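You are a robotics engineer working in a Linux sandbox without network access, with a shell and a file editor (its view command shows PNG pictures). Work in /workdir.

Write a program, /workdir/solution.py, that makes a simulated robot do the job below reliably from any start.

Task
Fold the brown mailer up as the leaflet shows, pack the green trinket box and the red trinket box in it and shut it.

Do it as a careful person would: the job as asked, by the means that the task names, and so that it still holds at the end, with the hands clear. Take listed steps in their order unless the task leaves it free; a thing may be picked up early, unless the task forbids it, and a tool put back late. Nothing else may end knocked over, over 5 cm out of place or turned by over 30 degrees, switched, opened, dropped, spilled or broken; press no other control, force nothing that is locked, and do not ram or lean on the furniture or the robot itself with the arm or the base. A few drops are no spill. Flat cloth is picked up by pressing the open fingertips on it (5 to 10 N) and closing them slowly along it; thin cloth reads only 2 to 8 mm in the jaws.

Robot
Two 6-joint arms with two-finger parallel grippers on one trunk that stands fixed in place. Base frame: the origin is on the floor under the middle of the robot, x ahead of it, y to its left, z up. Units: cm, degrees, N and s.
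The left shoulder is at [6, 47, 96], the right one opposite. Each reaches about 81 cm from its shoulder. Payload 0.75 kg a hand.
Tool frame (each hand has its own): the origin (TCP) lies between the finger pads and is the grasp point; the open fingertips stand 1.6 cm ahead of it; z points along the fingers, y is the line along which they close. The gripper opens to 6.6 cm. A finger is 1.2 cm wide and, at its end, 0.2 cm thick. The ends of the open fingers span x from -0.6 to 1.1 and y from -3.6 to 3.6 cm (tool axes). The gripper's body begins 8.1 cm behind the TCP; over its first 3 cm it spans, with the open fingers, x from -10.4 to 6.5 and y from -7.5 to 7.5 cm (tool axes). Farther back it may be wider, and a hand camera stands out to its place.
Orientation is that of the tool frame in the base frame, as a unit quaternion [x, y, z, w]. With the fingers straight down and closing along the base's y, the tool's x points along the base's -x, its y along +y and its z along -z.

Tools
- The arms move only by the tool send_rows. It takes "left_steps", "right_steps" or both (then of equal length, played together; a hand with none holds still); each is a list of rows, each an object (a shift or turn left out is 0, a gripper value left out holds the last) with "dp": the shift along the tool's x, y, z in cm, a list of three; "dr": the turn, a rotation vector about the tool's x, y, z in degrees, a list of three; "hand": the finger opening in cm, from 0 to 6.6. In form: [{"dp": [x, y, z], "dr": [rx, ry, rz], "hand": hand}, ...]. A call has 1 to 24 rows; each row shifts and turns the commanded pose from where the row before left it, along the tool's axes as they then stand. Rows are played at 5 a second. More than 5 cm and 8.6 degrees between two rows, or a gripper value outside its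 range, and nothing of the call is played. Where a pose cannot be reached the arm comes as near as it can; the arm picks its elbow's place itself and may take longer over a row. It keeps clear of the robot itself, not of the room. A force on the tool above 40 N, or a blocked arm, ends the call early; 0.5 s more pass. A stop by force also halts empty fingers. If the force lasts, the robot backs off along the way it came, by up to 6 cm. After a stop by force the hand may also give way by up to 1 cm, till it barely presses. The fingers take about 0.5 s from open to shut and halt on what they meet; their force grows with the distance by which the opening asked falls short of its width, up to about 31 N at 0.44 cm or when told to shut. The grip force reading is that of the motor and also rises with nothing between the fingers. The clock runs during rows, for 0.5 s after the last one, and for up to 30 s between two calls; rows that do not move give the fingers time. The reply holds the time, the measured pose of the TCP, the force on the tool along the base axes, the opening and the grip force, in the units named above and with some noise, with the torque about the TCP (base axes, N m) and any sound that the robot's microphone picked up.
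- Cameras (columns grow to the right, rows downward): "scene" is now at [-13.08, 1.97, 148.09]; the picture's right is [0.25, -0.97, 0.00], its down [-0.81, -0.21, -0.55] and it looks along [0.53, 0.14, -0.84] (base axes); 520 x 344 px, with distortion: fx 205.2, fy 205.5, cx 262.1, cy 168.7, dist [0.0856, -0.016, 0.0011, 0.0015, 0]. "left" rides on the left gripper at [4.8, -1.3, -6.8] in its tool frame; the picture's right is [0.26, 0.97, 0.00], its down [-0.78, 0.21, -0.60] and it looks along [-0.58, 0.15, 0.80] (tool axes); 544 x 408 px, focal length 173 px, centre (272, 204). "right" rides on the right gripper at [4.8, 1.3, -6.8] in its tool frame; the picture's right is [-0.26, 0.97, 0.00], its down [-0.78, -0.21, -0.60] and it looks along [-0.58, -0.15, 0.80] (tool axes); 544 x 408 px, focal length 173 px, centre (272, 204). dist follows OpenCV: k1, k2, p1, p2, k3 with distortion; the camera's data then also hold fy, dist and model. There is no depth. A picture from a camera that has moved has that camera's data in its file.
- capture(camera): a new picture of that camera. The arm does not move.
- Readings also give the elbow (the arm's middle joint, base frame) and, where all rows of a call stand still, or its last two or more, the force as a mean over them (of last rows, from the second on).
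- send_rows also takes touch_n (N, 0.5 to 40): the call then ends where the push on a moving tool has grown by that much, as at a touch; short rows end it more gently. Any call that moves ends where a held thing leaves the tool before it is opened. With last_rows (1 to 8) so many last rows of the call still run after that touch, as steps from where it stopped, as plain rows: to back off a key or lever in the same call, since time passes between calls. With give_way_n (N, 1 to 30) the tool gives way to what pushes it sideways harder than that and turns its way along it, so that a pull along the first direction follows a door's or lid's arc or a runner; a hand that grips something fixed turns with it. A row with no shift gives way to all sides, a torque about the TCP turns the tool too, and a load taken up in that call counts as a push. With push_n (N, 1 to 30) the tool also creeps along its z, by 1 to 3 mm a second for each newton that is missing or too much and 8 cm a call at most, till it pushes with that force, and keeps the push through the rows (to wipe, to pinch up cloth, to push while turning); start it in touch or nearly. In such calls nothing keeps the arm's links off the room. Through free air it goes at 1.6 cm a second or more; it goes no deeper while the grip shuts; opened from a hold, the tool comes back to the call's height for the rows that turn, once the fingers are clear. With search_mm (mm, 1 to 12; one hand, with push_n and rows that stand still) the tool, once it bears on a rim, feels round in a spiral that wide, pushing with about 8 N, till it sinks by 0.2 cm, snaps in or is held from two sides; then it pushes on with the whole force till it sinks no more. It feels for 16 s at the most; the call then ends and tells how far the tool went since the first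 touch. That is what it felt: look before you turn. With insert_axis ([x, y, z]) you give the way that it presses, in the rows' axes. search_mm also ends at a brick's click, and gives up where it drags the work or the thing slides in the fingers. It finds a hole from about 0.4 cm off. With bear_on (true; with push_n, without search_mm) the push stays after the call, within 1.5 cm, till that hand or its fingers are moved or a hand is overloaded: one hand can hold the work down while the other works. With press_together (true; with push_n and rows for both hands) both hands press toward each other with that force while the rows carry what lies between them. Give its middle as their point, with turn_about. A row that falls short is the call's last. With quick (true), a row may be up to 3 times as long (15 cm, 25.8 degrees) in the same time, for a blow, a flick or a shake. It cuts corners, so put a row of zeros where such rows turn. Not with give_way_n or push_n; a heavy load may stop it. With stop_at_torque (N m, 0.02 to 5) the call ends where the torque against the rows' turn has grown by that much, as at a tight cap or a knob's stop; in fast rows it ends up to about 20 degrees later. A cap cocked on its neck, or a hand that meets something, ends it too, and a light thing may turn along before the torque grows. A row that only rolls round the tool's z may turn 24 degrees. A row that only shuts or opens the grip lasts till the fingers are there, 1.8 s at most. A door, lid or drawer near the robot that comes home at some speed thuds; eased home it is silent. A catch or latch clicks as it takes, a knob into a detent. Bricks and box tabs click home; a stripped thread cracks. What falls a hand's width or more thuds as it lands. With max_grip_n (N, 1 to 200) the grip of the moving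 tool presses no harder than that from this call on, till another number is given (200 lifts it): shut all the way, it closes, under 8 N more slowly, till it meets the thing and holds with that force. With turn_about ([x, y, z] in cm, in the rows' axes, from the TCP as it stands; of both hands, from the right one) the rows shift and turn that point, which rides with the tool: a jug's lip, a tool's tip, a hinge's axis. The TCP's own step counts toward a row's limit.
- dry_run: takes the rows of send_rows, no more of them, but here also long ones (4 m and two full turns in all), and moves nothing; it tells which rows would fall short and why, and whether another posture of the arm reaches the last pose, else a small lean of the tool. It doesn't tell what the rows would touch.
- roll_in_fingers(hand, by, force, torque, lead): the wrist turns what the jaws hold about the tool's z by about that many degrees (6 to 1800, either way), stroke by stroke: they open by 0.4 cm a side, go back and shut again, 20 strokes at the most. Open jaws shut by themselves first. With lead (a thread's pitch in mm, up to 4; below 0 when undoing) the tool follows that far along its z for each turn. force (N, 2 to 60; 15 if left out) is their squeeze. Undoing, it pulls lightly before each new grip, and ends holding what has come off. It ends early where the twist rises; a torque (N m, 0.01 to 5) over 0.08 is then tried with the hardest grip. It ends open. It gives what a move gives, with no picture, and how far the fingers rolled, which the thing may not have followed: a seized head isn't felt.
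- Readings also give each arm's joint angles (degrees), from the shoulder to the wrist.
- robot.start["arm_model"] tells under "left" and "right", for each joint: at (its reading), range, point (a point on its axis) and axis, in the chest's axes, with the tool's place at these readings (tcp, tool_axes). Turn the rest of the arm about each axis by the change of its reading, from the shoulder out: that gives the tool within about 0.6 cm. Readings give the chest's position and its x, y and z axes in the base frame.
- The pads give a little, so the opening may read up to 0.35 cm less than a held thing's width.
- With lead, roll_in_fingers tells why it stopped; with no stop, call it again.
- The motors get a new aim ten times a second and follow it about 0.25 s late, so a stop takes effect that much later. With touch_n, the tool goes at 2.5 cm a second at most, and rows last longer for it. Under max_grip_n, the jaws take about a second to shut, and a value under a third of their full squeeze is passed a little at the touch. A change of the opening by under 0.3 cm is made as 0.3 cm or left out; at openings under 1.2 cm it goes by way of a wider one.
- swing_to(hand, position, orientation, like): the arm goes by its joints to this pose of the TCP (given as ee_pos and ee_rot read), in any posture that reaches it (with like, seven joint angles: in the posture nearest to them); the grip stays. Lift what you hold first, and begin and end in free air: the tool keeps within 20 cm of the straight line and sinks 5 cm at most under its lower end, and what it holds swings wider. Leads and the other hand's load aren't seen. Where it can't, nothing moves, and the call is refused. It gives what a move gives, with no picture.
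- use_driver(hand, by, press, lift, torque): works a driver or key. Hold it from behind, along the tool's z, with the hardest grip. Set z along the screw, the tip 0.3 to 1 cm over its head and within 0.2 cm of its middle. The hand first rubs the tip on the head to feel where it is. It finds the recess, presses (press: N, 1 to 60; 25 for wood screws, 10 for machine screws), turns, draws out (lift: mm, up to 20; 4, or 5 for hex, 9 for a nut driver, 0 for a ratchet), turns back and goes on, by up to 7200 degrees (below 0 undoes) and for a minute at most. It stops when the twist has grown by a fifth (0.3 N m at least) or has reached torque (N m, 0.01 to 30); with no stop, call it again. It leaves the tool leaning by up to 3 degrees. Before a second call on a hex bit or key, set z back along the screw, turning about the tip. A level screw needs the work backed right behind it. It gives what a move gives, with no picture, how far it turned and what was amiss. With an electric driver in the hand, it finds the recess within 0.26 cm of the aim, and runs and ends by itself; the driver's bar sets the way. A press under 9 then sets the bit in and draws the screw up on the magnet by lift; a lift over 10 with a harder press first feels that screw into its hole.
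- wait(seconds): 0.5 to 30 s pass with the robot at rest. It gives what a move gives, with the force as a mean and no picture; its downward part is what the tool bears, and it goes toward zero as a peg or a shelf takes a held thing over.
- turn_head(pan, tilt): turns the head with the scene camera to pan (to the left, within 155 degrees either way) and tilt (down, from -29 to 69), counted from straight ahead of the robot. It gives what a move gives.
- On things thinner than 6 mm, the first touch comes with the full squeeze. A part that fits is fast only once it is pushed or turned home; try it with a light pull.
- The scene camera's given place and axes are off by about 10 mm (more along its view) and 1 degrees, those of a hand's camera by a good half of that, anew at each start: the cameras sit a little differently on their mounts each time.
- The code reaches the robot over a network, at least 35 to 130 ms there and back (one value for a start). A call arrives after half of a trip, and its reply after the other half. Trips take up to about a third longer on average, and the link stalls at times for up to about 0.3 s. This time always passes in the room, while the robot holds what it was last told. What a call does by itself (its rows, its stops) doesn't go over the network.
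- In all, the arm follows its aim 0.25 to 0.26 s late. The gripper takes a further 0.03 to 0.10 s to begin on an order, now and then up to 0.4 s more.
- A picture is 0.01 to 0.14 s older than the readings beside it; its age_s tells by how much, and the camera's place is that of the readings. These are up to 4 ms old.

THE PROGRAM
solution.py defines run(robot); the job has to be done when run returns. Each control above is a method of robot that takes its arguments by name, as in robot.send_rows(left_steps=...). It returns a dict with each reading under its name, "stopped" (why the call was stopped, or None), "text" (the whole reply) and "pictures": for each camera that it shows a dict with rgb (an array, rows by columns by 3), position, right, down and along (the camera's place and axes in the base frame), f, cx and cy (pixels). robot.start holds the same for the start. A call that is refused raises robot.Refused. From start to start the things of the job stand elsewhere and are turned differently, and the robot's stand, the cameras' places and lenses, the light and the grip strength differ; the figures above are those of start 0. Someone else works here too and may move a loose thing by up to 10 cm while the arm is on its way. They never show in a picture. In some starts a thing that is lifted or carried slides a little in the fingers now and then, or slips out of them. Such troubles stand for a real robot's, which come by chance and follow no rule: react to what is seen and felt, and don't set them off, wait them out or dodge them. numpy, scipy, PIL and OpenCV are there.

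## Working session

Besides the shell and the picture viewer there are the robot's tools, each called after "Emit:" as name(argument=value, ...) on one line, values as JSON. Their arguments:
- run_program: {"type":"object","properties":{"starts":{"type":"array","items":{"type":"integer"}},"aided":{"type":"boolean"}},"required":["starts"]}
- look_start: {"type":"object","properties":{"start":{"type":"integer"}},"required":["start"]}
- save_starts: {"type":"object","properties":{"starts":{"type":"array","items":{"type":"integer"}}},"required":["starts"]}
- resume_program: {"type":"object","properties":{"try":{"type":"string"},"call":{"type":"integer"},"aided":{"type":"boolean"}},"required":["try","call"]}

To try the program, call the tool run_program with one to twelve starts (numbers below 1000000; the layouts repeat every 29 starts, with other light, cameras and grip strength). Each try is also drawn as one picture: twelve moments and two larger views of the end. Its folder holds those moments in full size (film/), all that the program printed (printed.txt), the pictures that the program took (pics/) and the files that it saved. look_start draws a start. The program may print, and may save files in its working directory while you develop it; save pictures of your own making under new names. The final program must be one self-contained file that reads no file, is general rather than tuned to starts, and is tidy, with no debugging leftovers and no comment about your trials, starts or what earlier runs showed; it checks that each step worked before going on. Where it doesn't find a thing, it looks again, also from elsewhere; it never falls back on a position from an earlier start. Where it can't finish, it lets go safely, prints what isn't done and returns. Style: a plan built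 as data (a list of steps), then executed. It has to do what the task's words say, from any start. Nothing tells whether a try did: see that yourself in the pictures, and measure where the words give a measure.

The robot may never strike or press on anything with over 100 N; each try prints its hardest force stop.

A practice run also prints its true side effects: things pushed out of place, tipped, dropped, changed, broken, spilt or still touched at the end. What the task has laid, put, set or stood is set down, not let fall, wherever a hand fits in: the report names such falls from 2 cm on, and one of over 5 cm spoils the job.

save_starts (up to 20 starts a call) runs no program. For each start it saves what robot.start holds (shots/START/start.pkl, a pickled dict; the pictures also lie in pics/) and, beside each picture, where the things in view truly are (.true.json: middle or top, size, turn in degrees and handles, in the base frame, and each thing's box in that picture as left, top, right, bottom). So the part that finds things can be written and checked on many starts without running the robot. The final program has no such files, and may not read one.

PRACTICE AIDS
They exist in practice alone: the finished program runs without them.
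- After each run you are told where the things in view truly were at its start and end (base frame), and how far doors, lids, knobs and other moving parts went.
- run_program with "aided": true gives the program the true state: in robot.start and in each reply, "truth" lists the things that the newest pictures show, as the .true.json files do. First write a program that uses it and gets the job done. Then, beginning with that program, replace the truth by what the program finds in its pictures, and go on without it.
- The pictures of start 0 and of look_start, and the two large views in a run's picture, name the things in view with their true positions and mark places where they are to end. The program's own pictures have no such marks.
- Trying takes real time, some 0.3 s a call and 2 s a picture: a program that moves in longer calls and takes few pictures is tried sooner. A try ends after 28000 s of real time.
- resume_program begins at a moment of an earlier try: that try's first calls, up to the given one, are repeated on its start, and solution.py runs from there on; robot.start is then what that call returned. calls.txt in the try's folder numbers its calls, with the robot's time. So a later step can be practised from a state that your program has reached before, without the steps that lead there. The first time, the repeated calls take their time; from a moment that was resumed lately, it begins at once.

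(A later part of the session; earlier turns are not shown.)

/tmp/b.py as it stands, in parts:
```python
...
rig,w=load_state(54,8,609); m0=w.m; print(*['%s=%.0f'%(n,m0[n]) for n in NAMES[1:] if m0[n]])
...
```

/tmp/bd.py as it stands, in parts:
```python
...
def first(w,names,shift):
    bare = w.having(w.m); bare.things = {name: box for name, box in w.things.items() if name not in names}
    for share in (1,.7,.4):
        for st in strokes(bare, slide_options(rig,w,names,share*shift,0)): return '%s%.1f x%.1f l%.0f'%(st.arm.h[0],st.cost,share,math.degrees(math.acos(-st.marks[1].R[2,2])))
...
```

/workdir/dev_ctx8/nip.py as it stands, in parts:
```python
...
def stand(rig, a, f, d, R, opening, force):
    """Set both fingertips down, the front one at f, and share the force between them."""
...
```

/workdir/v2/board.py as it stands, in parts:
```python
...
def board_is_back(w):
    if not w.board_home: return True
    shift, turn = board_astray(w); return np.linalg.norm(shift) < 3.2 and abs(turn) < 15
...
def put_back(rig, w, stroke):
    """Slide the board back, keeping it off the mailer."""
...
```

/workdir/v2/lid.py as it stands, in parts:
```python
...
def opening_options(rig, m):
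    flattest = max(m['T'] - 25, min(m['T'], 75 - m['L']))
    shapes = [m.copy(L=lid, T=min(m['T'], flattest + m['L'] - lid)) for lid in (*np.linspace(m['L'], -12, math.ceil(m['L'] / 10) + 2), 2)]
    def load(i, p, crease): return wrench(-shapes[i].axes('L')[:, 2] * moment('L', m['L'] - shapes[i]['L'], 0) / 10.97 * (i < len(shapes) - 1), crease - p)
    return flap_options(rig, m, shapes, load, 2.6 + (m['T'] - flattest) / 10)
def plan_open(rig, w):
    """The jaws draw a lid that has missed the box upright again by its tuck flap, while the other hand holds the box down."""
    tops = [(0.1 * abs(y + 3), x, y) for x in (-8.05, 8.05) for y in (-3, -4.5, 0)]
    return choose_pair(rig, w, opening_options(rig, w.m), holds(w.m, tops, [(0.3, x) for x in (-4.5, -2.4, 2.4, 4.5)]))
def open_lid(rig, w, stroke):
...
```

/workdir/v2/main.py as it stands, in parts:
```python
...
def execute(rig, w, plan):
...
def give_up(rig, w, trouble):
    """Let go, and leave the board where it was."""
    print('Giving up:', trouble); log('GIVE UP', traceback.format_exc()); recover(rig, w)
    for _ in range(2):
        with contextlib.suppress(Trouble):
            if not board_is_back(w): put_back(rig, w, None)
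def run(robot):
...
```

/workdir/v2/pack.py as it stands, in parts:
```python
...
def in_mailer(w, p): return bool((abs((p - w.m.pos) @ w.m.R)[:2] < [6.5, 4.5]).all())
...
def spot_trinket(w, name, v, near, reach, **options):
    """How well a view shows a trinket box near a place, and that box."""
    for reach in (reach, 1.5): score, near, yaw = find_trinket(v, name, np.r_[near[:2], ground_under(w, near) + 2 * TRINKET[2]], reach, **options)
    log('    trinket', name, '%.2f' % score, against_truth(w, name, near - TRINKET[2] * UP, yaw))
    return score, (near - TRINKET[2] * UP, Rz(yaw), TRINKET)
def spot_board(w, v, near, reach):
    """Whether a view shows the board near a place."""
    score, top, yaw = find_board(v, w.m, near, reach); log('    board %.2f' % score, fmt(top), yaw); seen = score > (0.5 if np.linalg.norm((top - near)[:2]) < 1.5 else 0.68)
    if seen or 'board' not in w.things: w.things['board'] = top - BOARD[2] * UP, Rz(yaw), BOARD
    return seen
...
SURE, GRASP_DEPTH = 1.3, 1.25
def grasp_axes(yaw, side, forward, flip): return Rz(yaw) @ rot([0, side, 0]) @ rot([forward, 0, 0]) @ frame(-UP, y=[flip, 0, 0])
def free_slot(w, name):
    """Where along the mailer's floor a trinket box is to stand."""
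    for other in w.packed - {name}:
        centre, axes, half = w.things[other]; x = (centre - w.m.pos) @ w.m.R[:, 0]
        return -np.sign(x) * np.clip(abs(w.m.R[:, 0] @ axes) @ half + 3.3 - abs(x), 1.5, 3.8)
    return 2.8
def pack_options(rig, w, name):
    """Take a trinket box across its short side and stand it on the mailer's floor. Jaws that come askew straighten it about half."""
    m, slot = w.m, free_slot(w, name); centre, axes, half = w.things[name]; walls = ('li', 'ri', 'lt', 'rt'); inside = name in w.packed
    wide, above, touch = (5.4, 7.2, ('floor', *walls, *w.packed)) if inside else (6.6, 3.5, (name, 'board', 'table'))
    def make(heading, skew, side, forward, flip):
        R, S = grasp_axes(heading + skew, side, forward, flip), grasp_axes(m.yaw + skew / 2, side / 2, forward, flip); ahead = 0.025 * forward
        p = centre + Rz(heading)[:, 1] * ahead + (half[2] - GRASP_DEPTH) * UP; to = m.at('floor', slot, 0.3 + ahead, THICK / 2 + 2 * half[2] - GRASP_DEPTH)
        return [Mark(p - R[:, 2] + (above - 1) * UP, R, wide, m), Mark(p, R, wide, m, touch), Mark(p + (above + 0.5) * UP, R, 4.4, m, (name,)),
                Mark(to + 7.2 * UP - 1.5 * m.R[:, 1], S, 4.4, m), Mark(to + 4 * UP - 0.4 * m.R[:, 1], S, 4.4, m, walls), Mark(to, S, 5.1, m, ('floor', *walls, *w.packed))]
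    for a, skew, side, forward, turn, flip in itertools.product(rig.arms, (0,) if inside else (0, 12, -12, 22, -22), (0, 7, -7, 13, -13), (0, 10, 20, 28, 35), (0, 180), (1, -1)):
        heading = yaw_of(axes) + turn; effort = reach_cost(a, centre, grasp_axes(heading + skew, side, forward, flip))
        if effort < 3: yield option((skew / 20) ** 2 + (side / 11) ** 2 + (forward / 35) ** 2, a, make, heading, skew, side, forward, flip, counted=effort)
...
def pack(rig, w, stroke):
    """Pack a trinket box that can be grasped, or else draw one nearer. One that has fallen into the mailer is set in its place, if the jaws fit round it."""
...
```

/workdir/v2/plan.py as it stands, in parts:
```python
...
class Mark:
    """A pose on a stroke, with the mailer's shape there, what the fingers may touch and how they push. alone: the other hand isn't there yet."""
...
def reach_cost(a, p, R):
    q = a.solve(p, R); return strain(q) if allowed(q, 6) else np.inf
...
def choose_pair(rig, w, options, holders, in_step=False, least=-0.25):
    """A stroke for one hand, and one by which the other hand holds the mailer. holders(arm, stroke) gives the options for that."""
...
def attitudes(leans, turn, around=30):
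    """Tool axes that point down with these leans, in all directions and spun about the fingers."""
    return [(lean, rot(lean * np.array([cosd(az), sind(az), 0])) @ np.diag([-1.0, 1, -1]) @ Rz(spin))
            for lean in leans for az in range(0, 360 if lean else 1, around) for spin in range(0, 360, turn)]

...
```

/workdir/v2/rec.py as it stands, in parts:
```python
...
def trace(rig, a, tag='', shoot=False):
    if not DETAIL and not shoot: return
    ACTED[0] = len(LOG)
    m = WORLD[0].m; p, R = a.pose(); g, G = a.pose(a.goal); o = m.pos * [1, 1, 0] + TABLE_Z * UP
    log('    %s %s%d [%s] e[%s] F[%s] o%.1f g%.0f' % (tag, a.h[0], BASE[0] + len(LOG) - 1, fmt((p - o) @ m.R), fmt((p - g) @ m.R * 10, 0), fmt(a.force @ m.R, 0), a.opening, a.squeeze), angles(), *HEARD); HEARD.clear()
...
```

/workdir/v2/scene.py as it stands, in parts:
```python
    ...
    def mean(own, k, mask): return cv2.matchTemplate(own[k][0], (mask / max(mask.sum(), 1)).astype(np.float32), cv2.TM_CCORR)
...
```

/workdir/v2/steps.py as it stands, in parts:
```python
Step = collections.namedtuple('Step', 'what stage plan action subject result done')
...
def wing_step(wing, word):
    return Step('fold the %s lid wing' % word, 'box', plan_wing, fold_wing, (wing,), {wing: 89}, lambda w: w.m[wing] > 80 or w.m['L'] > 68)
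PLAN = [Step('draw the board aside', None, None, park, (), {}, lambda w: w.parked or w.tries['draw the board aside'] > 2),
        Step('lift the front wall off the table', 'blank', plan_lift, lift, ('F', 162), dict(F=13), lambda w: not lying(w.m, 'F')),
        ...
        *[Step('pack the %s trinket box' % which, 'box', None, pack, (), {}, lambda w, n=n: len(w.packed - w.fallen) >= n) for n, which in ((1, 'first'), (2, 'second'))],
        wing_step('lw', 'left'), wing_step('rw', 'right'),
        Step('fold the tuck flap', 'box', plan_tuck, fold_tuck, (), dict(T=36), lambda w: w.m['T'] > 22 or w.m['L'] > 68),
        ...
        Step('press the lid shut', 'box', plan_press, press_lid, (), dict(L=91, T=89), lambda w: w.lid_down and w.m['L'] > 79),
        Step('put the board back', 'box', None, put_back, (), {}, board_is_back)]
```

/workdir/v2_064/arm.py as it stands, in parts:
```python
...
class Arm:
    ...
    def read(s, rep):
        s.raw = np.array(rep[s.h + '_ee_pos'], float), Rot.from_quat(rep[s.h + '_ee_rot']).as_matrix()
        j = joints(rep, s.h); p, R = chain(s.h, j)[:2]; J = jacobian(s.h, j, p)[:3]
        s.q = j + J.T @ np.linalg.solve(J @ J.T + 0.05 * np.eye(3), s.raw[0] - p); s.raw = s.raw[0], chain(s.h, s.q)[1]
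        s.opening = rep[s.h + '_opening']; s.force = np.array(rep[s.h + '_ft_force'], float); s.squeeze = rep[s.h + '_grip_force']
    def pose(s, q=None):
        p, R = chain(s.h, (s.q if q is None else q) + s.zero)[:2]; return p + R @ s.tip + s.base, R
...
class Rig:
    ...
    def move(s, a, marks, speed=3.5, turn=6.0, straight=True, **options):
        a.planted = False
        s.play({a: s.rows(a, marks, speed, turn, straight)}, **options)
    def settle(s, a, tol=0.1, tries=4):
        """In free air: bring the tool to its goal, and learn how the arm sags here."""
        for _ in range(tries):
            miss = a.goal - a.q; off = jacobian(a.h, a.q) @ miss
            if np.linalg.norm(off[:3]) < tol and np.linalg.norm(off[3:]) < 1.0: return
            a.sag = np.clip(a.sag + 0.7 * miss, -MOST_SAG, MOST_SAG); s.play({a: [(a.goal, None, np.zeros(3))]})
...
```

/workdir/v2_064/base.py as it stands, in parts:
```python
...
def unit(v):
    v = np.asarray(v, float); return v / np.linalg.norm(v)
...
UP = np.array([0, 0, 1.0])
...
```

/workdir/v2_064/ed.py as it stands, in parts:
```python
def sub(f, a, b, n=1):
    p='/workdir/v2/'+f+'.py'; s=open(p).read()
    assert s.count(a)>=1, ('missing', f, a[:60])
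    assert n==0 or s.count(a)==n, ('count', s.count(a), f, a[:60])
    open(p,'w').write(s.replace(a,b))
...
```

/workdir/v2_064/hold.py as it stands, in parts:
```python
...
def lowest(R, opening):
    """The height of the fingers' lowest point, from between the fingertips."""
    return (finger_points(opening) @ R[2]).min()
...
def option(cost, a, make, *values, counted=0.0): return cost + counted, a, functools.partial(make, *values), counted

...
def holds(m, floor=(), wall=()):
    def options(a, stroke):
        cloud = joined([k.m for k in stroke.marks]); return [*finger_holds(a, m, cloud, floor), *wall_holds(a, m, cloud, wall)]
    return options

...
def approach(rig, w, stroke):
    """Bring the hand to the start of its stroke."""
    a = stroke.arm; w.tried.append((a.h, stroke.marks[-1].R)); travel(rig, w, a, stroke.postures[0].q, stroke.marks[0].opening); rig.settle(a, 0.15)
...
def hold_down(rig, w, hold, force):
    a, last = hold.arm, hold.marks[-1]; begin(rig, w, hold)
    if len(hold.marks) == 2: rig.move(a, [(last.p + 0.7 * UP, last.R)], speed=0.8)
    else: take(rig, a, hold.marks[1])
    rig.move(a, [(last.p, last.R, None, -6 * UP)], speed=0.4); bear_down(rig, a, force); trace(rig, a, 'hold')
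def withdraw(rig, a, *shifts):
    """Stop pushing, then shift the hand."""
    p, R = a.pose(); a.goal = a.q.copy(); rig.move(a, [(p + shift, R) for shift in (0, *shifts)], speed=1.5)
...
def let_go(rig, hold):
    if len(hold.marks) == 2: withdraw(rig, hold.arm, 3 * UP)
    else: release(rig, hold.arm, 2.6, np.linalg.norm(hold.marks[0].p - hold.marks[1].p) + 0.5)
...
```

```bash
cd /workdir; cat v2/hold.py | cut -c1-330; grep -n "^def \|^class " v2/plan.py v2/sight.py v2/scene.py | cut -c1-170
```

```text
CREASE = {'F': 16.1, 'B': 16.1, 'L': 14.4, 'T': 13.4, 'e': 4.8, 'o': 11.3, 't': 10.7, 'i': 10.7, 'w': 10.1}
def hand_of(name): return -1 if name[0] == 'l' else 1
def springs_to(angle): return max(0.0, 0.58 * (angle - 13))
def moment(name, angle, rest):
    """What it takes (N cm) to bend a crease to that angle from where it rests."""
    peak = 15 + max(rest, 0) / 0.58
    return CREASE[name[-1]] * (1.4 + 0.002 * angle) * min(1.0, max(0.0, angle - rest) / (peak - rest))
def bending_force(m, shape, names, point, helped=0.0, softness=1.0):
    """The force at a point that holds these creases of the mailer in that shape."""
    _, _, axes, pivots = shape.frames(); levers = np.array([np.cross(axes[IDX[n]], point - pivots[IDX[n]]) for n in names])
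    need = np.array([moment(n, shape[n], m[n]) for n in names]) - helped
    return np.linalg.solve(levers.T @ levers + softness * np.eye(3), levers.T @ need)
def lowest(R, opening):
    """The height of the fingers' lowest point, from between the fingertips."""
    return (finger_points(opening) @ R[2]).min()
def bearing(shape, panel, x, y, R, opening=0.0, finger=0):
    """Where the hand is when a finger bears on the panel's outer face at (x, y)."""
    A, t = (v[IDX[panel]] for v in shape.frames()[:2]); p = A @ [x, y, 0] + t - R[:, 1] * finger * opening / 2
    P = finger_points(round(opening, 1)); P = (p + P[P[:, 1] * finger >= 0] @ R.T - t) @ A
    u = np.clip((P[:, :2] + [21, 13]) * 20, 0, 839).astype(int); on = LABELS[u[:, 1], u[:, 0]] == IDX[panel]
    return p - A[:, 2] * (P[on, 2].max(initial=0) + THICK / 2)
def option(cost, a, make, *values, counted=0.0): return cost + counted, a, functools.partial(make, *values), counted

def finger_holds(a, m, cloud, spots):
    """The shut fingers bear on the floor, or on the top of a finished side wall. spots: (cost, x, y)."""
    def make(p, R, touch):
        p = p - lowest(R, 0) * UP
        return [Mark(p + 2.5 * UP - 0.5 * R[:, 2], R, 0, m, alone=True), Mark(p, R, 0, cloud, touch)]
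    for cost, x, y in spots:
        on_wall = abs(x) > 7.5; p = m.at('floor', x, y, 5.55 if on_wall else THICK / 2)
        touch = [n for n in NAMES if n[0] == 'lr'[x > 0] and n[1] != 'w'] if on_wall else ('floor', 'B', 'table')
        for lean, R in attitudes((0, 14, 28), 180) if on_wall else attitudes((0, 14, 28, 42), 45):
            R = m.R @ R; effort = reach_cost(a, p, R)
            if effort < 3: yield option(cost + (lean / (30 if on_wall else 34)) ** 2, a, make, p, R, touch, counted=effort)
def wall_holds(a, m, cloud, spots):
    """The jaws take the front wall from above and press it down. spots: (cost, x)."""
    upright = m.copy(F=max(m['F'], 87))
    def make(x, R):
        p = m.at('F', x, -9.0)
        return [Mark(p - 4 * R[:, 2], R, 2.6, m, alone=True), Mark(p, R, 2.6, m, ('F',), alone=True), Mark(upright.at('F', x, -9.0), R, 0.3, cloud, ('F',))]
    for (cost, x), side, out, flip in itertools.product(spots, (0, 15, -15, 30, -30, 42, -42), (-2, 3), (1, -1)):
        yield option(cost + (side / 33) ** 2 + (out + 2) / 10, a, make, x, m.R @ rot([out, 0, 0]) @ rot([0, side, 0]) @ frame(-UP, y=[0, flip, 0]))
def holds(m, floor=(), wall=()):
    def options(a, stroke):
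        cloud = joined([k.m for k in stroke.marks]); return [*finger_holds(a, m, cloud, floor), *wall_holds(a, m, cloud, wall)]
    return options

def stand_by(rig, w, a, margin=1.5):
    p = np.array([30, 3 - 39 * SIGN[a.h], 105.0]); travel(rig, w, a, a.solve(p, stance(a.h, p, 5, 0, 0)), margin=margin)
def stance(h, p, lean, swing, spin):
    """Tool axes at p: leaning away from the shoulder, swung to the left of that, and spun about the fingers."""
    d = np.asarray(p) - SH[h]
    return Rz(math.degrees(math.atan2(d[1], d[0]))) @ rot([swing, -lean, 0]) @ np.diag([-1.0, 1, -1]) @ Rz(spin)
def approach(rig, w, stroke):
    """Bring the hand to the start of its stroke."""
    a = stroke.arm; w.tried.append((a.h, stroke.marks[-1].R)); travel(rig, w, a, stroke.postures[0].q, stroke.marks[0].opening); rig.settle(a, 0.15)
def begin(rig, w, stroke):
    """Take the other arm away if it is in the way, go to the start and see that the mailer hasn't moved meanwhile."""
    b = rig.other(stroke.arm)
    if Posture(b, b.q, b.opening).apart(sweep(stroke.postures)) < 2.5: stand_by(rig, w, b)
    approach(rig, w, stroke); check_still(rig, w)
def bear_down(rig, a, force):
    load = force
    for _ in range(3):
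        rig.press(a, -load * UP)
        if abs(a.force[2] - force) < 3: break
        load = min(force + 10, load + 0.8 * (force - a.force[2]))
def take(rig, a, mark):
    """Go in with open jaws and shut them."""
    rig.move(a, [mark], speed=1.2); rig.settle(a); rig.grip(a, 0, max_grip_n=200); a.gripping = True
def hold_down(rig, w, hold, force):
    a, last = hold.arm, hold.marks[-1]; begin(rig, w, hold)
    if len(hold.marks) == 2: rig.move(a, [(last.p + 0.7 * UP, last.R)], speed=0.8)
    else: take(rig, a, hold.marks[1])
    rig.move(a, [(last.p, last.R, None, -6 * UP)], speed=0.4); bear_down(rig, a, force); trace(rig, a, 'hold')
def withdraw(rig, a, *shifts):
    """Stop pushing, then shift the hand."""
    p, R = a.pose(); a.goal = a.q.copy(); rig.move(a, [(p + shift, R) for shift in (0, *shifts)], speed=1.5)
def release(rig, a, opening, distance):
    """Stop pushing, open the jaws where they are and draw them back."""
    a.goal, a.gripping = a.q.copy(), False; rig.move(a, [a.pose()]); rig.grip(a, opening); withdraw(rig, a, -distance * a.pose()[1][:, 2])
def let_go(rig, hold):
    if len(hold.marks) == 2: withdraw(rig, hold.arm, 3 * UP)
    else: release(rig, hold.arm, 2.6, np.linalg.norm(hold.marks[0].p - hold.marks[1].p) + 0.5)
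def beside(rig, w, stroke, options):
    """With the mailer held: see where it lies now, fit the stroke to that and go to its start."""
    glance(rig, w); stroke = choose_beside(rig, w, stroke.arm, options(w.m)); describe(w, stroke); approach(rig, w, stroke)
    return stroke.marks

def between(a, marks):
    """Steps through the marks, with the jaws moving a little at a time."""
    steps = []
    for k in marks:
        p, R, opening, load = steps[-1] if steps else (*a.pose(a.goal), a.opening, wrench(a.load)); turn = rv(k.R @ R.T)
        n = 0 if k.opening is None else math.ceil(abs(k.opening - opening) / 0.6 - 0.3)
        steps += [(p + (k.p - p) * t, rot(turn * t) @ R, opening + (k.opening - opening) * t, load + (wrench(k.load) - load) * t) for t in np.arange(1, n) / max(n, 1)]
        steps.append((k.p, k.R, k.opening, wrench(k.load)))
    return steps
def braced(b, load):
    """A row in which the holding arm leans against the other one's push."""
    return b.goal, None, np.r_[-BRACE * load[:2], b.load[2]]
def stretched(rows, n): return [rows[((i + 1) * len(rows) - 1) // n] for i in range(n)]
def pushing(mark, load): return Mark(mark.p, mark.R, mark.opening, mark.m, load=load)
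def gripping(marks): return [Mark(k.p, k.R, None, k.m, load=k.load) for k in marks]
def follow(rig, a, marks, most, extra=(0, 0, 0), holder=None, holder_marks=None, slack=3.5, **options):
    """Go through the marks; where the hand lags, it pushes harder, by up to most newtons. Returns that extra force."""
    a.planted = False
    for i, k in enumerate(marks):
        plans = {a: rig.rows(a, between(a, [pushing(k, wrench(k.load) + wrench(extra))]), 0.8)}
        if holder_marks: plans[holder] = stretched(rig.rows(holder, [holder_marks[i]], 0.3), len(plans[a]))
        elif holder: plans[holder] = [braced(holder, load) for _, _, load in plans[a]]
        rig.play(plans, **options); trace(rig, a, 'f x[%s]' % fmt(np.array(extra) @ WORLD[0].m.R, 0), k is marks[-1]); lag = k.p - a.pose()[0]
        if np.linalg.norm(lag) > slack or (k.opening and a.opening > k.opening + 0.3 and a.squeeze > 14): raise Trouble('the %s hand is held up' % a.h)
        J = jacobian(a.h, a.q)[:3] * 180 / math.pi; soft = J @ (J.T / np.degrees(STIFF)[:, None]) / 100
        extra = extra + 0.6 * np.linalg.solve(soft + 0.05 * np.eye(3), lag); extra *= min(1, most / (np.linalg.norm(extra) + 1e-9))
    return extra
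def ease_back(rig, a, marks, holder):
    """Go back through the marks with a fading push, so that the flap doesn't snap."""
    rows = rig.rows(a, between(a, [pushing(k, k.load * ramp(-i, 1 - len(marks), 1)) for i, k in enumerate(marks[::-1])]), 1.5)
    rig.play({a: rows, holder: [braced(holder, load) for _, _, load in rows]})
v2/plan.py:3:def _skin():
v2/plan.py:8:def skin(m):
v2/plan.py:13:def finger_points(opening, step=0.25):
v2/plan.py:16:def hand_gaps(X, opening):
v2/plan.py:21:def box_gap(X, half):
v2/plan.py:23:class Posture:
v2/plan.py:38:def thinned(X, size): return X[np.unique(np.round(X / size), axis=0, return_index=True)[1]]
v2/plan.py:39:def sweep(postures):
v2/plan.py:42:def standing(a): return sweep([Posture(a, a.q, a.opening)])
v2/plan.py:44:class World:
v2/plan.py:69:class Mark:
v2/plan.py:74:def cloud_of(m):
v2/plan.py:79:def joined(shapes):
v2/plan.py:82:def strain(q):
v2/plan.py:85:def allowed(q, slack=0.0): return q is not None and (q > LIMITS[:, 0] - slack).all() and (q < LIMITS[:, 1] + slack).all()
v2/plan.py:86:def reach_cost(a, p, R):
v2/plan.py:88:def tightness(gap): return 2.5 * max(0, 1 - gap) ** 2
v2/plan.py:91:def commanded(a, posture, load): return Posture(a, posture.q + a.give(posture.q, wrench(load)), posture.opening)
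v2/plan.py:92:class Stroke:
v2/plan.py:104:def joints_for(a, marks):
v2/plan.py:111:def strokes(w, options, other=None, least=-0.25, limit=9.0):
v2/plan.py:126:def choose(w, options, **limits):
v2/plan.py:129:def choose_beside(rig, w, a, options):
v2/plan.py:139:def choose_pair(rig, w, options, holders, in_step=False, least=-0.25):
v2/plan.py:158:def attitudes(leans, turn, around=30):
v2/plan.py:163:def raised(a, q, height, radius=99.0):
v2/plan.py:169:def route(w, a, q1, opening, other, margin):
v2/plan.py:186:def travel(rig, w, a, q1, opening=None, margin=1.5):
v2/sight.py:2:def hull_mask(v, parts):
v2/sight.py:9:def arm_parts(a):
v2/sight.py:13:def platform_parts():
v2/sight.py:15:def hand_view(rig, a):
v2/sight.py:19:def head_view(rig):
v2/sight.py:26:def aimed(a, target, toward, distance, spin):
v2/sight.py:29:def go_and_see(rig, w, a, target, views, need=3.0):
v2/sight.py:39:def with_both(rig, w, near, go):
v2/sight.py:50:def views_of_mailer(m, a, wide):
v2/sight.py:53:def all_views(rig, w):
v2/sight.py:58:def look(rig, w, doubt):
v2/sight.py:69:def glance(rig, w, **play):
v2/sight.py:75:def check_still(rig, w):
v2/sight.py:82:def find_things(w, v):
v2/sight.py:89:def find_blank(rig, w):
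v2/sight.py:97:def calibration_views(rig, w, a):
v2/sight.py:109:def survey(rig, w):
v2/scene.py:2:def from_above(v, image, centre, yaw, half, cell=0.5, height=TABLE_Z):
v2/scene.py:7:def draw(polygons, shape):
v2/scene.py:11:def corners(m):
v2/scene.py:14:def search(views, centre, reach, size, cell, yaws, rate):
v2/scene.py:29:def around(mask, cells): return cv2.dilate(mask, cv2.getStructuringElement(cv2.MORPH_ELLIPSE, (2 * cells + 1,) * 2)) - mask
v2/scene.py:30:def rectangle(centre, yaw, x, y, y0=0.0, z=0.0): return centre + np.array([[-x, y0 - y, z], [x, y0 - y, z], [x, y0 + y, z], [-x, y0 + y, z]]) @ Rz(yaw).T
v2/scene.py:31:def find_mailer(views, m, reach, turns):
v2/scene.py:37:def find_trinket(v, colour, near, reach, yaws=range(0, 180, 9)):
v2/scene.py:51:def find_underside(v, near, reach):
v2/scene.py:60:def find_board(v, m, near, reach):
v2/scene.py:66:def find_table_edge(v, near):
v2/scene.py:73:def find_leaflet(v, near):
```

```bash
cd /workdir; sed -n 44,157p v2/plan.py | cut -c1-300; sed -n 50,82p v2/sight.py | cut -c1-300; sed -n 37,50p v2/scene.py | cut -c1-300
```

```text
class World:
    """The mailer, the table's edge, and the other things as boxes (centre, axes, half size)."""
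    def __init__(s, m):
        s.m = m; s.edge = None; s.pressed, s.clicks = collections.Counter(), collections.Counter(); s.packed, s.fallen = set(), set(); s.stage = s.board_home = None; s.parked = s.lid_down = False; s.tries = collections.Counter(); s.tried, s.failed = [], []; s.things = {'platform': (np.array([0, 0, 7
    def having(s, m):
        other = copy.copy(s); other.m = m; return other
    def gaps(s, posture, cloud, touch):
        fingers, body = posture.fingers, posture.body
        yield min(body[:, 2].min() - TABLE_Z - 1.2, 9 if 'table' in touch else fingers[:, 2].min() - TABLE_Z - 0.2)
        close, finger_gap, body_gap = posture.near(cloud[0]); allowed = np.array([n in touch for n in NAMES])
        yield min(body_gap.min(initial=9) - 0.7, finger_gap[~allowed[cloud[1][close]]].min(initial=9) - 0.4)
        yield cdist(cloud[0][cloud[0][:, 2] > posture.forearm[:, 2].min() - 7], posture.forearm[5:]).min(initial=9) - 5.4
        for name, (centre, axes, half) in s.things.items():
            yield min(box_gap((body - centre) @ axes, half).min() - 1.0, box_gap((posture.forearm - centre) @ axes, half).min() - 5.0,
                      9 if name in touch else box_gap((fingers - centre) @ axes, half).min() - 0.6)
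        if posture.held:
            centre, axes, half = posture.held; yield min(box_gap(((cloud[0] - posture.p) @ posture.R - centre) @ axes, half).min(), posture.p[2] - TABLE_Z - 4.0) - 0.5
    def room(s, posture, cloud=None, touch=(), other=None, least=-np.inf):
        """By how much the arm is clearer than it has to be. touch: what the fingers may meet."""
        room = posture.apart(other, least) if other else 9.0
        for gap in s.gaps(posture, cloud or cloud_of(s.m), touch):
            if room < least: break
            room = min(room, gap)
        return room

class Mark:
    """A pose on a stroke, with the mailer's shape there, what the fingers may touch and how they push. alone: the other hand isn't there yet."""
    def __init__(s, p, R, opening, m, touch=(), load=None, alone=False):
        s.p, s.R, s.opening, s.m, s.touch, s.load, s.alone = p, R, opening, m, touch, np.zeros(3) if load is None else load, alone
    def __iter__(s): return iter((s.p, s.R, s.opening, s.load))
def cloud_of(m):
    """Points all over the mailer, and the panel that each belongs to."""
    if isinstance(m, tuple): return m
    if 'cloud' not in m.memo(): m.known['cloud'] = skin(m), SKIN_OWNER
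    return m.known['cloud']
def joined(shapes):
    X, owner = map(np.concatenate, zip(*map(cloud_of, shapes))); ix = np.unique(np.c_[np.round(X / 0.6), owner], axis=0, return_index=True)[1]
    return X[ix], owner[ix]
def strain(q):
    """How awkward a posture is: stretched, near a joint's stop or near the wrist's dead point."""
    return (max(0, 45 - q[2]) / 20) ** 2 + (max(0, 30 - q[4]) / 14) ** 2 + (max(0, q[1] - 58) / 9) ** 2 + (max(0, abs(q[5]) - 140) / 40) ** 2 + (max(0, q[2] - 140) / 15) ** 2
def allowed(q, slack=0.0): return q is not None and (q > LIMITS[:, 0] - slack).all() and (q < LIMITS[:, 1] + slack).all()
def reach_cost(a, p, R):
    q = a.solve(p, R); return strain(q) if allowed(q, 6) else np.inf
def tightness(gap): return 2.5 * max(0, 1 - gap) ** 2

BRACE = 0.55
def commanded(a, posture, load): return Posture(a, posture.q + a.give(posture.q, wrench(load)), posture.opening)
class Stroke:
    """A way for one arm through some marks. It may come with the stroke by which the other arm holds the mailer."""
    def __init__(s, arm, marks, postures, cost, gap):
        s.arm, s.marks, s.postures, s.cost, s.gap, s.hold = arm, marks, postures, cost, gap, None
    def taken(s): return sweep([p for p, k in zip(s.postures, s.marks) if not k.alone])
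    def aimed(s): return sweep([commanded(s.arm, p, k.load) for p, k in zip(s.postures, s.marks) if not k.alone])
    def leeway(s, b, posture):
        """By how much the arms' commands are clear of each other while this one pushes and the other one, in that posture, leans against it."""
        push = max((k.load[:2] for k in s.marks), key=np.linalg.norm)
        return commanded(b, posture, np.r_[-BRACE * push, -22]).apart(s.aimed) + 1.3
def joints_for(a, marks):
    out = []
    for k in marks:
        q = a.solve(k.p, k.R)
        if not allowed(q) or (out and abs(q - out[-1]).max() > 100): return None
        out.append(q)
    return out
def strokes(w, options, other=None, least=-0.25, limit=9.0):
    """The strokes that are within reach and clear, cheapest first. options: (cost, arm, function that gives the marks, the strain in that cost)."""
    ready = []
    for n, (cost, a, make, counted) in enumerate(sorted(options, key=lambda option: option[0])):
        while ready and ready[0][0] <= cost: yield heapq.heappop(ready)[2]
        if cost > limit: break
        marks = make(); joints = joints_for(a, marks)
        if joints is None: continue
        cost += max(map(strain, joints)) - counted + 0.35 * sum(h == a.h and np.trace(R.T @ marks[-1].R) > 2.995 for h, R in w.failed); gap, postures = 1.0, []
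        for k, q in list(zip(marks, joints))[::-1]:
            postures.insert(0, Posture(a, q, k.opening)); gap = min(gap, w.room(postures[0], cloud_of(k.m), k.touch, None if k.alone else other, least))
            if gap < least: break
        else:
            cost += tightness(gap); heapq.heappush(ready, (cost, n, Stroke(a, marks, postures, cost, gap)))
    yield from (stroke for cost, _, stroke in sorted(ready) if cost <= limit)
def choose(w, options, **limits):
    for stroke in strokes(w, options, **limits): return stroke
    raise NoRoom('there is no room for the hand')
def choose_beside(rig, w, a, options):
    """The stroke for one hand while the other one stays where it is."""
    b = rig.other(a); holder = Posture(b, b.q, b.opening)
    found = itertools.islice(strokes(w, [o for o in options if o[1] is a], sweep([holder]), least=-0.9, limit=16), 5); best = None
    for stroke in found:
        if best and stroke.cost > best.cost: break
        stroke.cost += 3 * max(0, -stroke.leeway(b, holder))
        if not best or stroke.cost < best.cost: best = stroke
    if best is None: raise NoRoom('there is no room for the hand')
    return best
def choose_pair(rig, w, options, holders, in_step=False, least=-0.25):
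    """A stroke for one hand, and one by which the other hand holds the mailer. holders(arm, stroke) gives the options for that."""
    best, cost, pools = None, 12.0, {}
    for stroke in itertools.islice(strokes(w, options, limit=8), 30):
        if stroke.cost + 0.3 > cost: break
        b = rig.other(stroke.arm)
        if b not in pools: pools[b] = itertools.tee(itertools.islice(strokes(w, holders(b, stroke), limit=5), 400), 1)[0]
        for hold in copy.copy(pools[b]):
            if stroke.cost + hold.cost > cost - 0.1: break
            gap = 1.0
            for i, (k, posture) in enumerate(zip(hold.marks[::-1], hold.postures[::-1])):
                if gap > least and not k.alone: gap = min(gap, posture.apart(sweep([stroke.postures[-1 - i]]) if in_step else stroke.taken, least))
            total = stroke.cost + hold.cost + tightness(gap - least - 0.25)
            if gap > least and total < cost and not in_step: total += 3 * max(0, -stroke.leeway(b, hold.postures[-1]))
            if gap > least and total < cost: best, stroke.hold, cost = stroke, hold, total
    if best is None: raise NoRoom('there is no room for both hands')
    best.cost = cost
    return best
@functools.lru_cache(None)
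def views_of_mailer(m, a, wide):
    return [(((turn - wide) / 35) ** 2 + ((elevation - 54) / 14) ** 2 + ((distance - 28) / 8) ** 2, m.yaw - 90 + SIGN[a.h] * turn, elevation, distance)
            for turn, elevation, distance in itertools.product((25, 40, 55, 70, 85, 100), (46, 54, 62, 70), (28, 33, 38))]
def all_views(rig, w):
    """What the three cameras see, without the trinket boxes that are packed."""
    views = [hand_view(rig, a) for a in rig.arms] + [head_view(rig)]
    for v in views: blank_out(w, v)
    return views
def look(rig, w, doubt):
    """Look at the mailer from both sides and from the head, and fit it. doubt: {crease: (angle before, angle expected)}."""
    X, owner = cloud_of(w.m); loose = LINEAGE[:, [IDX[name] for name in doubt]].any(1)[owner]; target = (X[loose if loose.any() else slice(None)].mean(0) + w.m.pos) / 2
    for wide in (65, 35, 90):
        with_both(rig, w, target, lambda a: go_and_see(rig, w, a, target, views_of_mailer(w.m, a, wide)))
        views = all_views(rig, w)
        if watched(rig, w, views, doubt, 'look', lambda: track(w, views, doubt)):
            rig.head = views[-1].eye, views[-1].axes; return
        target = w.m.pos
        if wide == 35: spot_board(w, views[-1], w.things['board'][0], 28)
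    raise Lost('the mailer does not look as it should')
def glance(rig, w, **play):
    """Fit the mailer to what the cameras see from where they are."""
    views = all_views(rig, w)
    def work():
        w.m = levelled(fit(w.m, views, {**play_of(w.m), **play}, (10, 7, 5, 3, 3))[0])
    watched(rig, w, views, {}, 'glance', work)
def check_still(rig, w):
    """See with the head's camera that the mailer lies where it was last seen."""
    views = [head_view(rig)]; here = find_mailer(views, w.m, 1, (-2, 0, 2))[0]; score, m = find_mailer(views, w.m, 12, range(-32, 33, 8))
    watched(rig, w, views, {}, 'still', lambda: None)
    if score > here + 0.1:
        log('  MOVED %.2f %.2f' % (here, score), fmt(m.pos - w.m.pos)); w.m = m; raise Moved('the mailer has moved')

def find_things(w, v):
def find_trinket(v, colour, near, reach, yaws=range(0, 180, 9)):
    """A trinket box by its coloured lid with the white ribbon: (score, middle of its top, yaw)."""
    red, yellow, least = v.hue[..., 0], v.hue[..., 1], v.img.min(-1)
    lid = ramp(red, 0.38, 0.56) * ramp(yellow, 0.42, 0.3) if colour == 'red' else ramp(red, -0.12, -0.25) * (0.4 + 0.6 * ramp(yellow, 0.09, 0.15))
    images = [lid * ramp(v.lum, 8, 14) * (1 - v.hidden), 0.5 * np.log(least + 8) + 0.7 * np.log((least + 4) / (v.img.max(-1) + 4)), v.kind[..., 0]]; found = 0, near, 0; x, y = TRINKET[:2]
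    for cell, reach, turns in ((0.3, reach, yaws), (0.1, 1.0, range(-8, 9, 2))):
        _, centre, first = found
        def rate(yaw, shadow, mean):
            top, low = rectangle(centre, yaw, x, y), rectangle(centre, yaw, x, y, z=-1.1); stripe = lambda y0, width: shadow([rectangle(centre, yaw, x - 0.3, width, y0)])
            inside = shadow([top] + [np.array([top[k - 1], top[k], low[k], low[k - 1]]) for k in range(4)]); ribbon = stripe(0, 0.15)
            ridge = mean(1, ribbon) - np.maximum(mean(1, stripe(1.1, 0.2)), mean(1, stripe(-1.1, 0.2)))
            return mean(0, inside * (1 - stripe(0, 0.6))) - 0.8 * mean(0, around(inside, round(0.6 / cell))) + np.tanh(ridge / 0.4) * (1 - mean(2, ribbon) * (colour != 'red'))
        found = search([(v, images)], centre, reach, 7, cell, [first + t for t in turns], rate)
    return found
```

```bash
cd /workdir; cat b.py; cat v2/x_sab.py; cat v2/ed.py
python3 - <<'EOF'
exec(open('/workdir/v2/ed.py').read())
sub('pack', "@ half + 3.3 - abs(x), 1.5, 3.8)\n    return 2.8", "@ half + 3.8 - abs(x), 1.5, 3.6)\n    return 3.15")
sub('pack', "grasp_axes(m.yaw + skew / 2, side / 2, forward, flip); ahead", "grasp_axes(m.yaw + skew / 2, side / 2 - 1.7 * slot, forward, flip); ahead")
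sub('pack', "THICK / 2 + 2 * half[2] - GRASP_DEPTH)\n", "THICK / 2 + 2 * half[2] - GRASP_DEPTH + 0.2)\n")
sub('pack', '''Jaws that come askew straighten it about half."""''', '''Jaws that come askew straighten it about half. Inside, they lean off the wall."""''')
sub('pack', "def spot_board(", '''def spot_packed(w, views):
    """Note where the packed trinket boxes stand."""
    for name in w.packed:
        boxes = [box for score, box in (spot_trinket(w, name, v, w.m.pos, 6) for v in views if v.arm) if score > SURE and in_mailer(w, box[0])]
        if boxes: w.things[name] = np.mean([box[0] for box in boxes], 0), *boxes[0][1:]
def spot_board(''')
open('/workdir/v2/pack.py','a').write('''
def stray(w, name):
    """The shift that takes a packed trinket box from under the lid's wings and tuck flap. It is zero if the box is clear of them."""
    centre, axes, half = w.things[name]; x, y, _ = (centre - w.m.pos) @ w.m.R; wide, deep, _ = abs(w.m.R.T @ axes) @ half
    over = np.array([abs(x) + wide - 6.45, deep - y - 4.65, 0])
    return w.m.R @ (np.maximum(over + 0.8, 0) * [-np.sign(x), 1, 0]) * (over.max() > 0)
def lid_has_room(w): return w.m['L'] > 14 or not any(stray(w, name).any() for name in w.packed)
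def nudge_options(rig, w):
    name = max(w.packed, key=lambda name: np.linalg.norm(stray(w, name))); m, (centre, _, half), shift = w.m, w.things[name], stray(w, name)
    def make(spot, R):
        p = spot - lowest(R, 0) * UP
        return [Mark(p - 5 * R[:, 2], R, 0, m), Mark(p, R, 0, m, w.packed), Mark(p + shift, R, 0, m, w.packed)]
    for a, inward, (lean, R) in itertools.product(rig.arms, (0.4, 1.2), attitudes((0, 14, 28, 40), 45)):
        spot = centre + half[2] * UP + inward * unit(shift); effort = reach_cost(a, spot, R)
        if effort < 3: yield option((lean / 35) ** 2 + inward / 3, a, make, spot, R, counted=effort)
def plan_nudge(rig, w): return choose_pair(rig, w, nudge_options(rig, w), box_holds(w.m))
def nudge(rig, w, stroke):
    """The shut fingers press on a trinket box and draw it off the wall, while the other hand holds the mailer down."""
    a, (_, first, last) = stroke.arm, stroke.marks; hold_down(rig, w, stroke.hold, 14); approach(rig, w, stroke); way = unit(last.p - first.p)
    rig.move(a, [(first.p + 0.7 * UP, first.R)], speed=1.0); rig.settle(a); rig.move(a, [(first.p, first.R, None, -4.5 * UP)], speed=0.4); trace(rig, a, 'on', True)
    for force in np.arange(1.0, 6, 0.8):
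        rig.move(a, [(last.p, last.R, None, force * way - 4.5 * UP)], speed=0.4); trace(rig, a, 'nudged %.1f' % force, True)
        if (last.p - a.pose()[0]) @ way < 0.2: break
    withdraw(rig, a, 1.5 * UP, 1.5 * UP - 4 * last.R[:, 2]); let_go(rig, stroke.hold)
''')
sub('hold', "\ndef stand_by(", '''def box_holds(m):
    """The holds on a box whose walls all stand."""
    return holds(m, [(0.1 * abs(y + 3), x, y) for x in (-8.05, 8.05) for y in (-3, -4.5, 0)], [(0.3, x) for x in (-4.5, -2.4, 2.4, 4.5)])

def stand_by(''')
sub('lid', '''    tops = [(0.1 * abs(y + 3), x, y) for x in (-8.05, 8.05) for y in (-3, -4.5, 0)]
    return choose_pair(rig, w, opening_options(rig, w.m), holds(w.m, tops, [(0.3, x) for x in (-4.5, -2.4, 2.4, 4.5)]))''', '''    return choose_pair(rig, w, opening_options(rig, w.m), box_holds(w.m))''')
sub('sight', "            rig.head = views[-1].eye, views[-1].axes; return", "            if w.m['L'] < 14: spot_packed(w, views)\n            rig.head = views[-1].eye, views[-1].axes; return")
sub('steps', "        wing_step('lw', 'left'),", "        Step('make room for the lid', None, plan_nudge, nudge, (), {}, lambda w: lid_has_room(w) or w.tries['make room for the lid'] > 4),\n        wing_step('lw', 'left'),")
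sub('main', '''    for _ in range(2):
        with contextlib.suppress(Trouble):
            if not board_is_back(w): put_back(rig, w, None)''', '''    with contextlib.suppress(Trouble): execute(rig, w, [BOARD_BACK])''')
sub('steps', "        Step('put the board back', 'box', None, put_back, (), {}, board_is_back)]", "        BOARD_BACK]")
sub('steps', "PLAN = [", "BOARD_BACK = Step('put the board back', None, None, put_back, (), {}, board_is_back)\nPLAN = [")
EOF
grep -n "stage" v2/*.py | grep -v "^v2/steps" | cut -c1-260
```

```text
# usage: b.py [RUN:CALL ...] [stop=text] [extra=file] [detail=0] [steps=n]     RUN like 049_start4 or 49/4
import sys,pickle,base64,glob,py_compile
args=[a for a in sys.argv[1:] if '=' not in a]; kw=dict(a.split('=',1) for a in sys.argv[1:] if '=' in a)
src=''.join(open(f'/workdir/v2/{f}.py').read() for f in open('/workdir/v2/PARTS').read().split())
for a in args:
    run,c=a.split(':'); run='%03d_start%s'%(int(run.split('/')[0]),run.split('/')[1]) if '/' in run else run
    S=pickle.load(open(f'/workdir/runs/{run}/states.pkl','rb')); call=max(k for k in S if k<=int(c)); src+='RESUME.append((%d, %r))\n'%(call,base64.b64encode(S[call])); print('resume',run,'at call',call)
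if 'stop' in kw: src+='STOP = %r\n'%kw['stop']
if 'steps' in kw: src+='STEPS = [%s]\n'%kw['steps']
if 'detail' in kw: src+='DETAIL = %s\n'%kw['detail']
if 'extra' in kw: src+=open('/workdir/v2/'+kw['extra']).read()
open('/workdir/solution.py','w').write(src); py_compile.compile('/workdir/solution.py',doraise=True)

_check_corner = check_corner; SAB = []
def check_corner(rig, w, mark, marks):
    _check_corner(rig, w, mark, marks)
    if mark.m['L'] > 40 and not SAB:
        SAB.append(int(abs(w.m.pos[0]) * 1000) % 3); log('    SABOTAGE', SAB[0])
        if SAB[0] == 1: raise Slipped('test')
        if SAB[0] == 2:
            for k in marks[:-len(PRESSING)]: k.opening += 1.6
def sub(f, a, b, n=1):
    p='/workdir/v2/'+f+'.py'; s=open(p).read()
    assert s.count(a)>=1, ('missing', f, a[:60])
    assert n==0 or s.count(a)==n, ('count', s.count(a), f, a[:60])
    open(p,'w').write(s.replace(a,b))
def func(f, name, text):
    """replace a top-level def"""
    import re
    p='/workdir/v2/'+f+'.py'; L=open(p).read().split('\n'); i=[k for k,l in enumerate(L) if l.startswith('def %s('%name) or l.startswith('class %s'%name+':') or l.startswith('class %s('%name)]; assert len(i)==1,(name,i); i=i[0]; j=i+1
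    while j<len(L) and (L[j].startswith(' ') or L[j]=='' and j+1<len(L) and L[j+1].startswith(' ')): j+=1
    L[i:j]=text.strip('\n').split('\n') if text.strip() else []; open(p,'w').write('\n'.join(L))
v2/fold.py:165:    stages = [] if raising else [(outer0, rolled0, 1), (0.6 * outer0 + 28, 0.6 * rolled0 + 22, 1), (72, 55, 1), (84, 68, 1)]
v2/fold.py:166:    stages += [stage for stage in ROLL if stage[1] > min(rolled0 - 8, 140)]; shapes = [curled(m, side, max(angle, outer0), max(rolled, rolled0)) for angle, rolled, _ in stages]
v2/fold.py:172:        for shape, (_, rolled, share) in zip(shapes, stages):
v2/main.py:27:        step = todo[0]; checkpoint(rig, w); log('##', step.what, BASE[0] + len(LOG) - 1); before = w.m; settled = w.stage == step.stage; w.tries[step.what] += settled or 0.4
v2/main.py:30:            if attempt(rig, w, step, [later for later in todo if later.stage == step.stage], settled): w.stage = step.stage
v2/main.py:32:            log('  NOROOM', trouble); w.stage = None; recover(rig, w)
v2/plan.py:47:        s.m = m; s.edge = None; s.pressed, s.clicks = collections.Counter(), collections.Counter(); s.packed, s.fallen = set(), set(); s.stage = s.board_home = None; s.parked = s.lid_down = False; s.tries = collections.Counter(); s.tried, s.faile
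v2/shift.py:76:    for place in PLACES[np.argsort(remoteness(PLACES, HOMES[steps[0].stage]) + 0.1 * remoteness(PLACES, here))]:
```

```bash
cd /workdir; for d in runs/06[2456]_start*; do echo -n "${d#runs/}: "; awk '/## put the board back/{f=1} /^  =>/{last=$0} f&&/astray|TROUBLE/{if(!p){match(last,/\|[0-9.-]+ [0-9.-]+ -?[0-9]+/); printf "%s ", substr(last,RSTART,RLENGTH); p=1}; $1=""; printf "%s;", substr($0,1,34)}' $d/out.txt; echo; done | sed 's/ 0\.0//g; s/ 0\.  *\]/]/g' | cut -c1-200
```

```text
062_start0: |36.5 2.5 -73  10.5 7.8; [-0.25 -0.25];
062_start11: |36.3 3.7 -75  1.5 9.0; [0.25 0.];
062_start12: |37.2 4.0 -77  -2.2 10.8; [0. 0. 0.];
062_start16: |35.4 1.9 -73  1.8 16.0; [-0.5 0.];
062_start18: |37.7 3.7 -86  7.5 2.5; [-0.25 0.];
062_start2: 
062_start20: 
062_start22: |37.9 4.6 -72  8.2 6.8 2.999999999999993; [0.5 0.25] 2.999999999999993;
062_start25: |37.5 1.8 -69  4.8 16.0 -3.0; [0. 0.5] -3.0;
062_start26: |38.7 3.8 -76  3.2 13.0 6.0; [-0.25 0.] 3.000000000000007;
062_start3: 
062_start6: |37.4 3.1 -84  6.8 5.0 -6.0; [0.25 0.5] -3.0;
064_start30: |35.1 3.9 -80  -3.0 16.2 -9.0; [-0.75 -0.] -3.00000000000001;
064_start33: |35.0 3.2 -85  0.5 11.5; [ 0.25 -0.25];
064_start34: |39.4 1.6 -68  7.2 1.0; [ 0.25 -0.25];
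064_start36: |31.7 0.9 -79  7.5 8.0 -14.999999999999986; [0.5 0.25] -9.000000000000007;
064_start38: |35.6 2.3 -81  4.0 12.0 3.000000000000007; [ 0. -0. 0.];
064_start39: |36.3 1.4 -79  5.0 20.8 -6.0; stopped in row 6 (right hand): th; 4.8 20.5 -6.0; [0. 0. 0.];
064_start42: |36.2 4.4 -69  4.5 13.0 2.999999999999993; [0.25 0.75] 2.999999999999993;
064_start44: |35.7 2.1 -81  3.0 8.7; [0. 0. 0.];
064_start48: |36.5 5.7 -70  -2.8 11.5 -9.0; [0. 1.25] -6.0;
064_start50: |35.0 5.4 -69  9.8 6.5; [0.25 0.25];
064_start53: |35.5 0.6 -84  6.5 14.0; [0. 0. 0.];
064_start56: |36.7 2.6 -62  -4.0 17.8; [-2.25 1.];
065_start10: |37.1 1.7 -66  4.2 18.0 -8.999999999999993; [1.52 5.4] -6.0; 1.5 5.4 -6.0; [-0.5 -0.5];
065_start28: |36.0 1.4 -70  7.8 9.7 -11.999999999999986; [0.25 0.] -9.000000000000007;
065_start31: |37.1 1.7 -83  6.2 13.5 -20.999999999999993; [0.25 0.] -11.999999999999993;
065_start32: |37.3 1.5 -86  7.8 8.8; [0. 0.5];
065_start37: |35.0 5.5 -74  4.5 9.0 2.999999999999993; [0. 0.25];
065_start43: 
065_start46: |39.1 2.5 -69  10.0 10.2 6.0; [0.25 0.] 3.000000000000007;
065_start49: 
066_start58: |37.2 0.9 -62  10.8 7.8; [-0.25 0.];
066_start59: 
066_start60: |35.2 2.0 -81  6.5 13.2 -20.999999999999993; [0. 0.25] -17.999999999999996; 0.2 -17.999999999999996; [ 0.25 -0.25] -17.99999999999; 0.2 -0.2 -17.999999999999996; [-0.25 0.25] -17.99999999
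066_start61: |36.1 1.9 -84  7.5 8.8; [0. 0.25];
066_start62: |37.7 2.3 -67  0.5 8.8 -2.999999999999993; [0.5 0.];
066_start63: |35.3 2.5 -80  6.5 1.0; [ 0.25 -0.25];
066_start64: |37.4 2.4 -78  6.8 4.8 -3.0; [0.25 0.];
066_start65: |33.7 1.4 -78  7.2 6.5 -14.999999999999986; [0.5 0.25] -14.99999999999998;
066_start66: |35.6 3.8 -76  4.8 9.3 2.999999999999993; [0. 0.25];
066_start67: |37.3 3.8 -78  3.8 12.2 3.000000000000007; [0. 0.25];
066_start68: |35.4 1.0 -73  5.5 21.0 -3.0; [1.65 6.3]; 1.6 6.3; [-0.25 0.];
066_start69: |36.0 2.9 -86  1.8 10.0; [ 0. -0.25];
```

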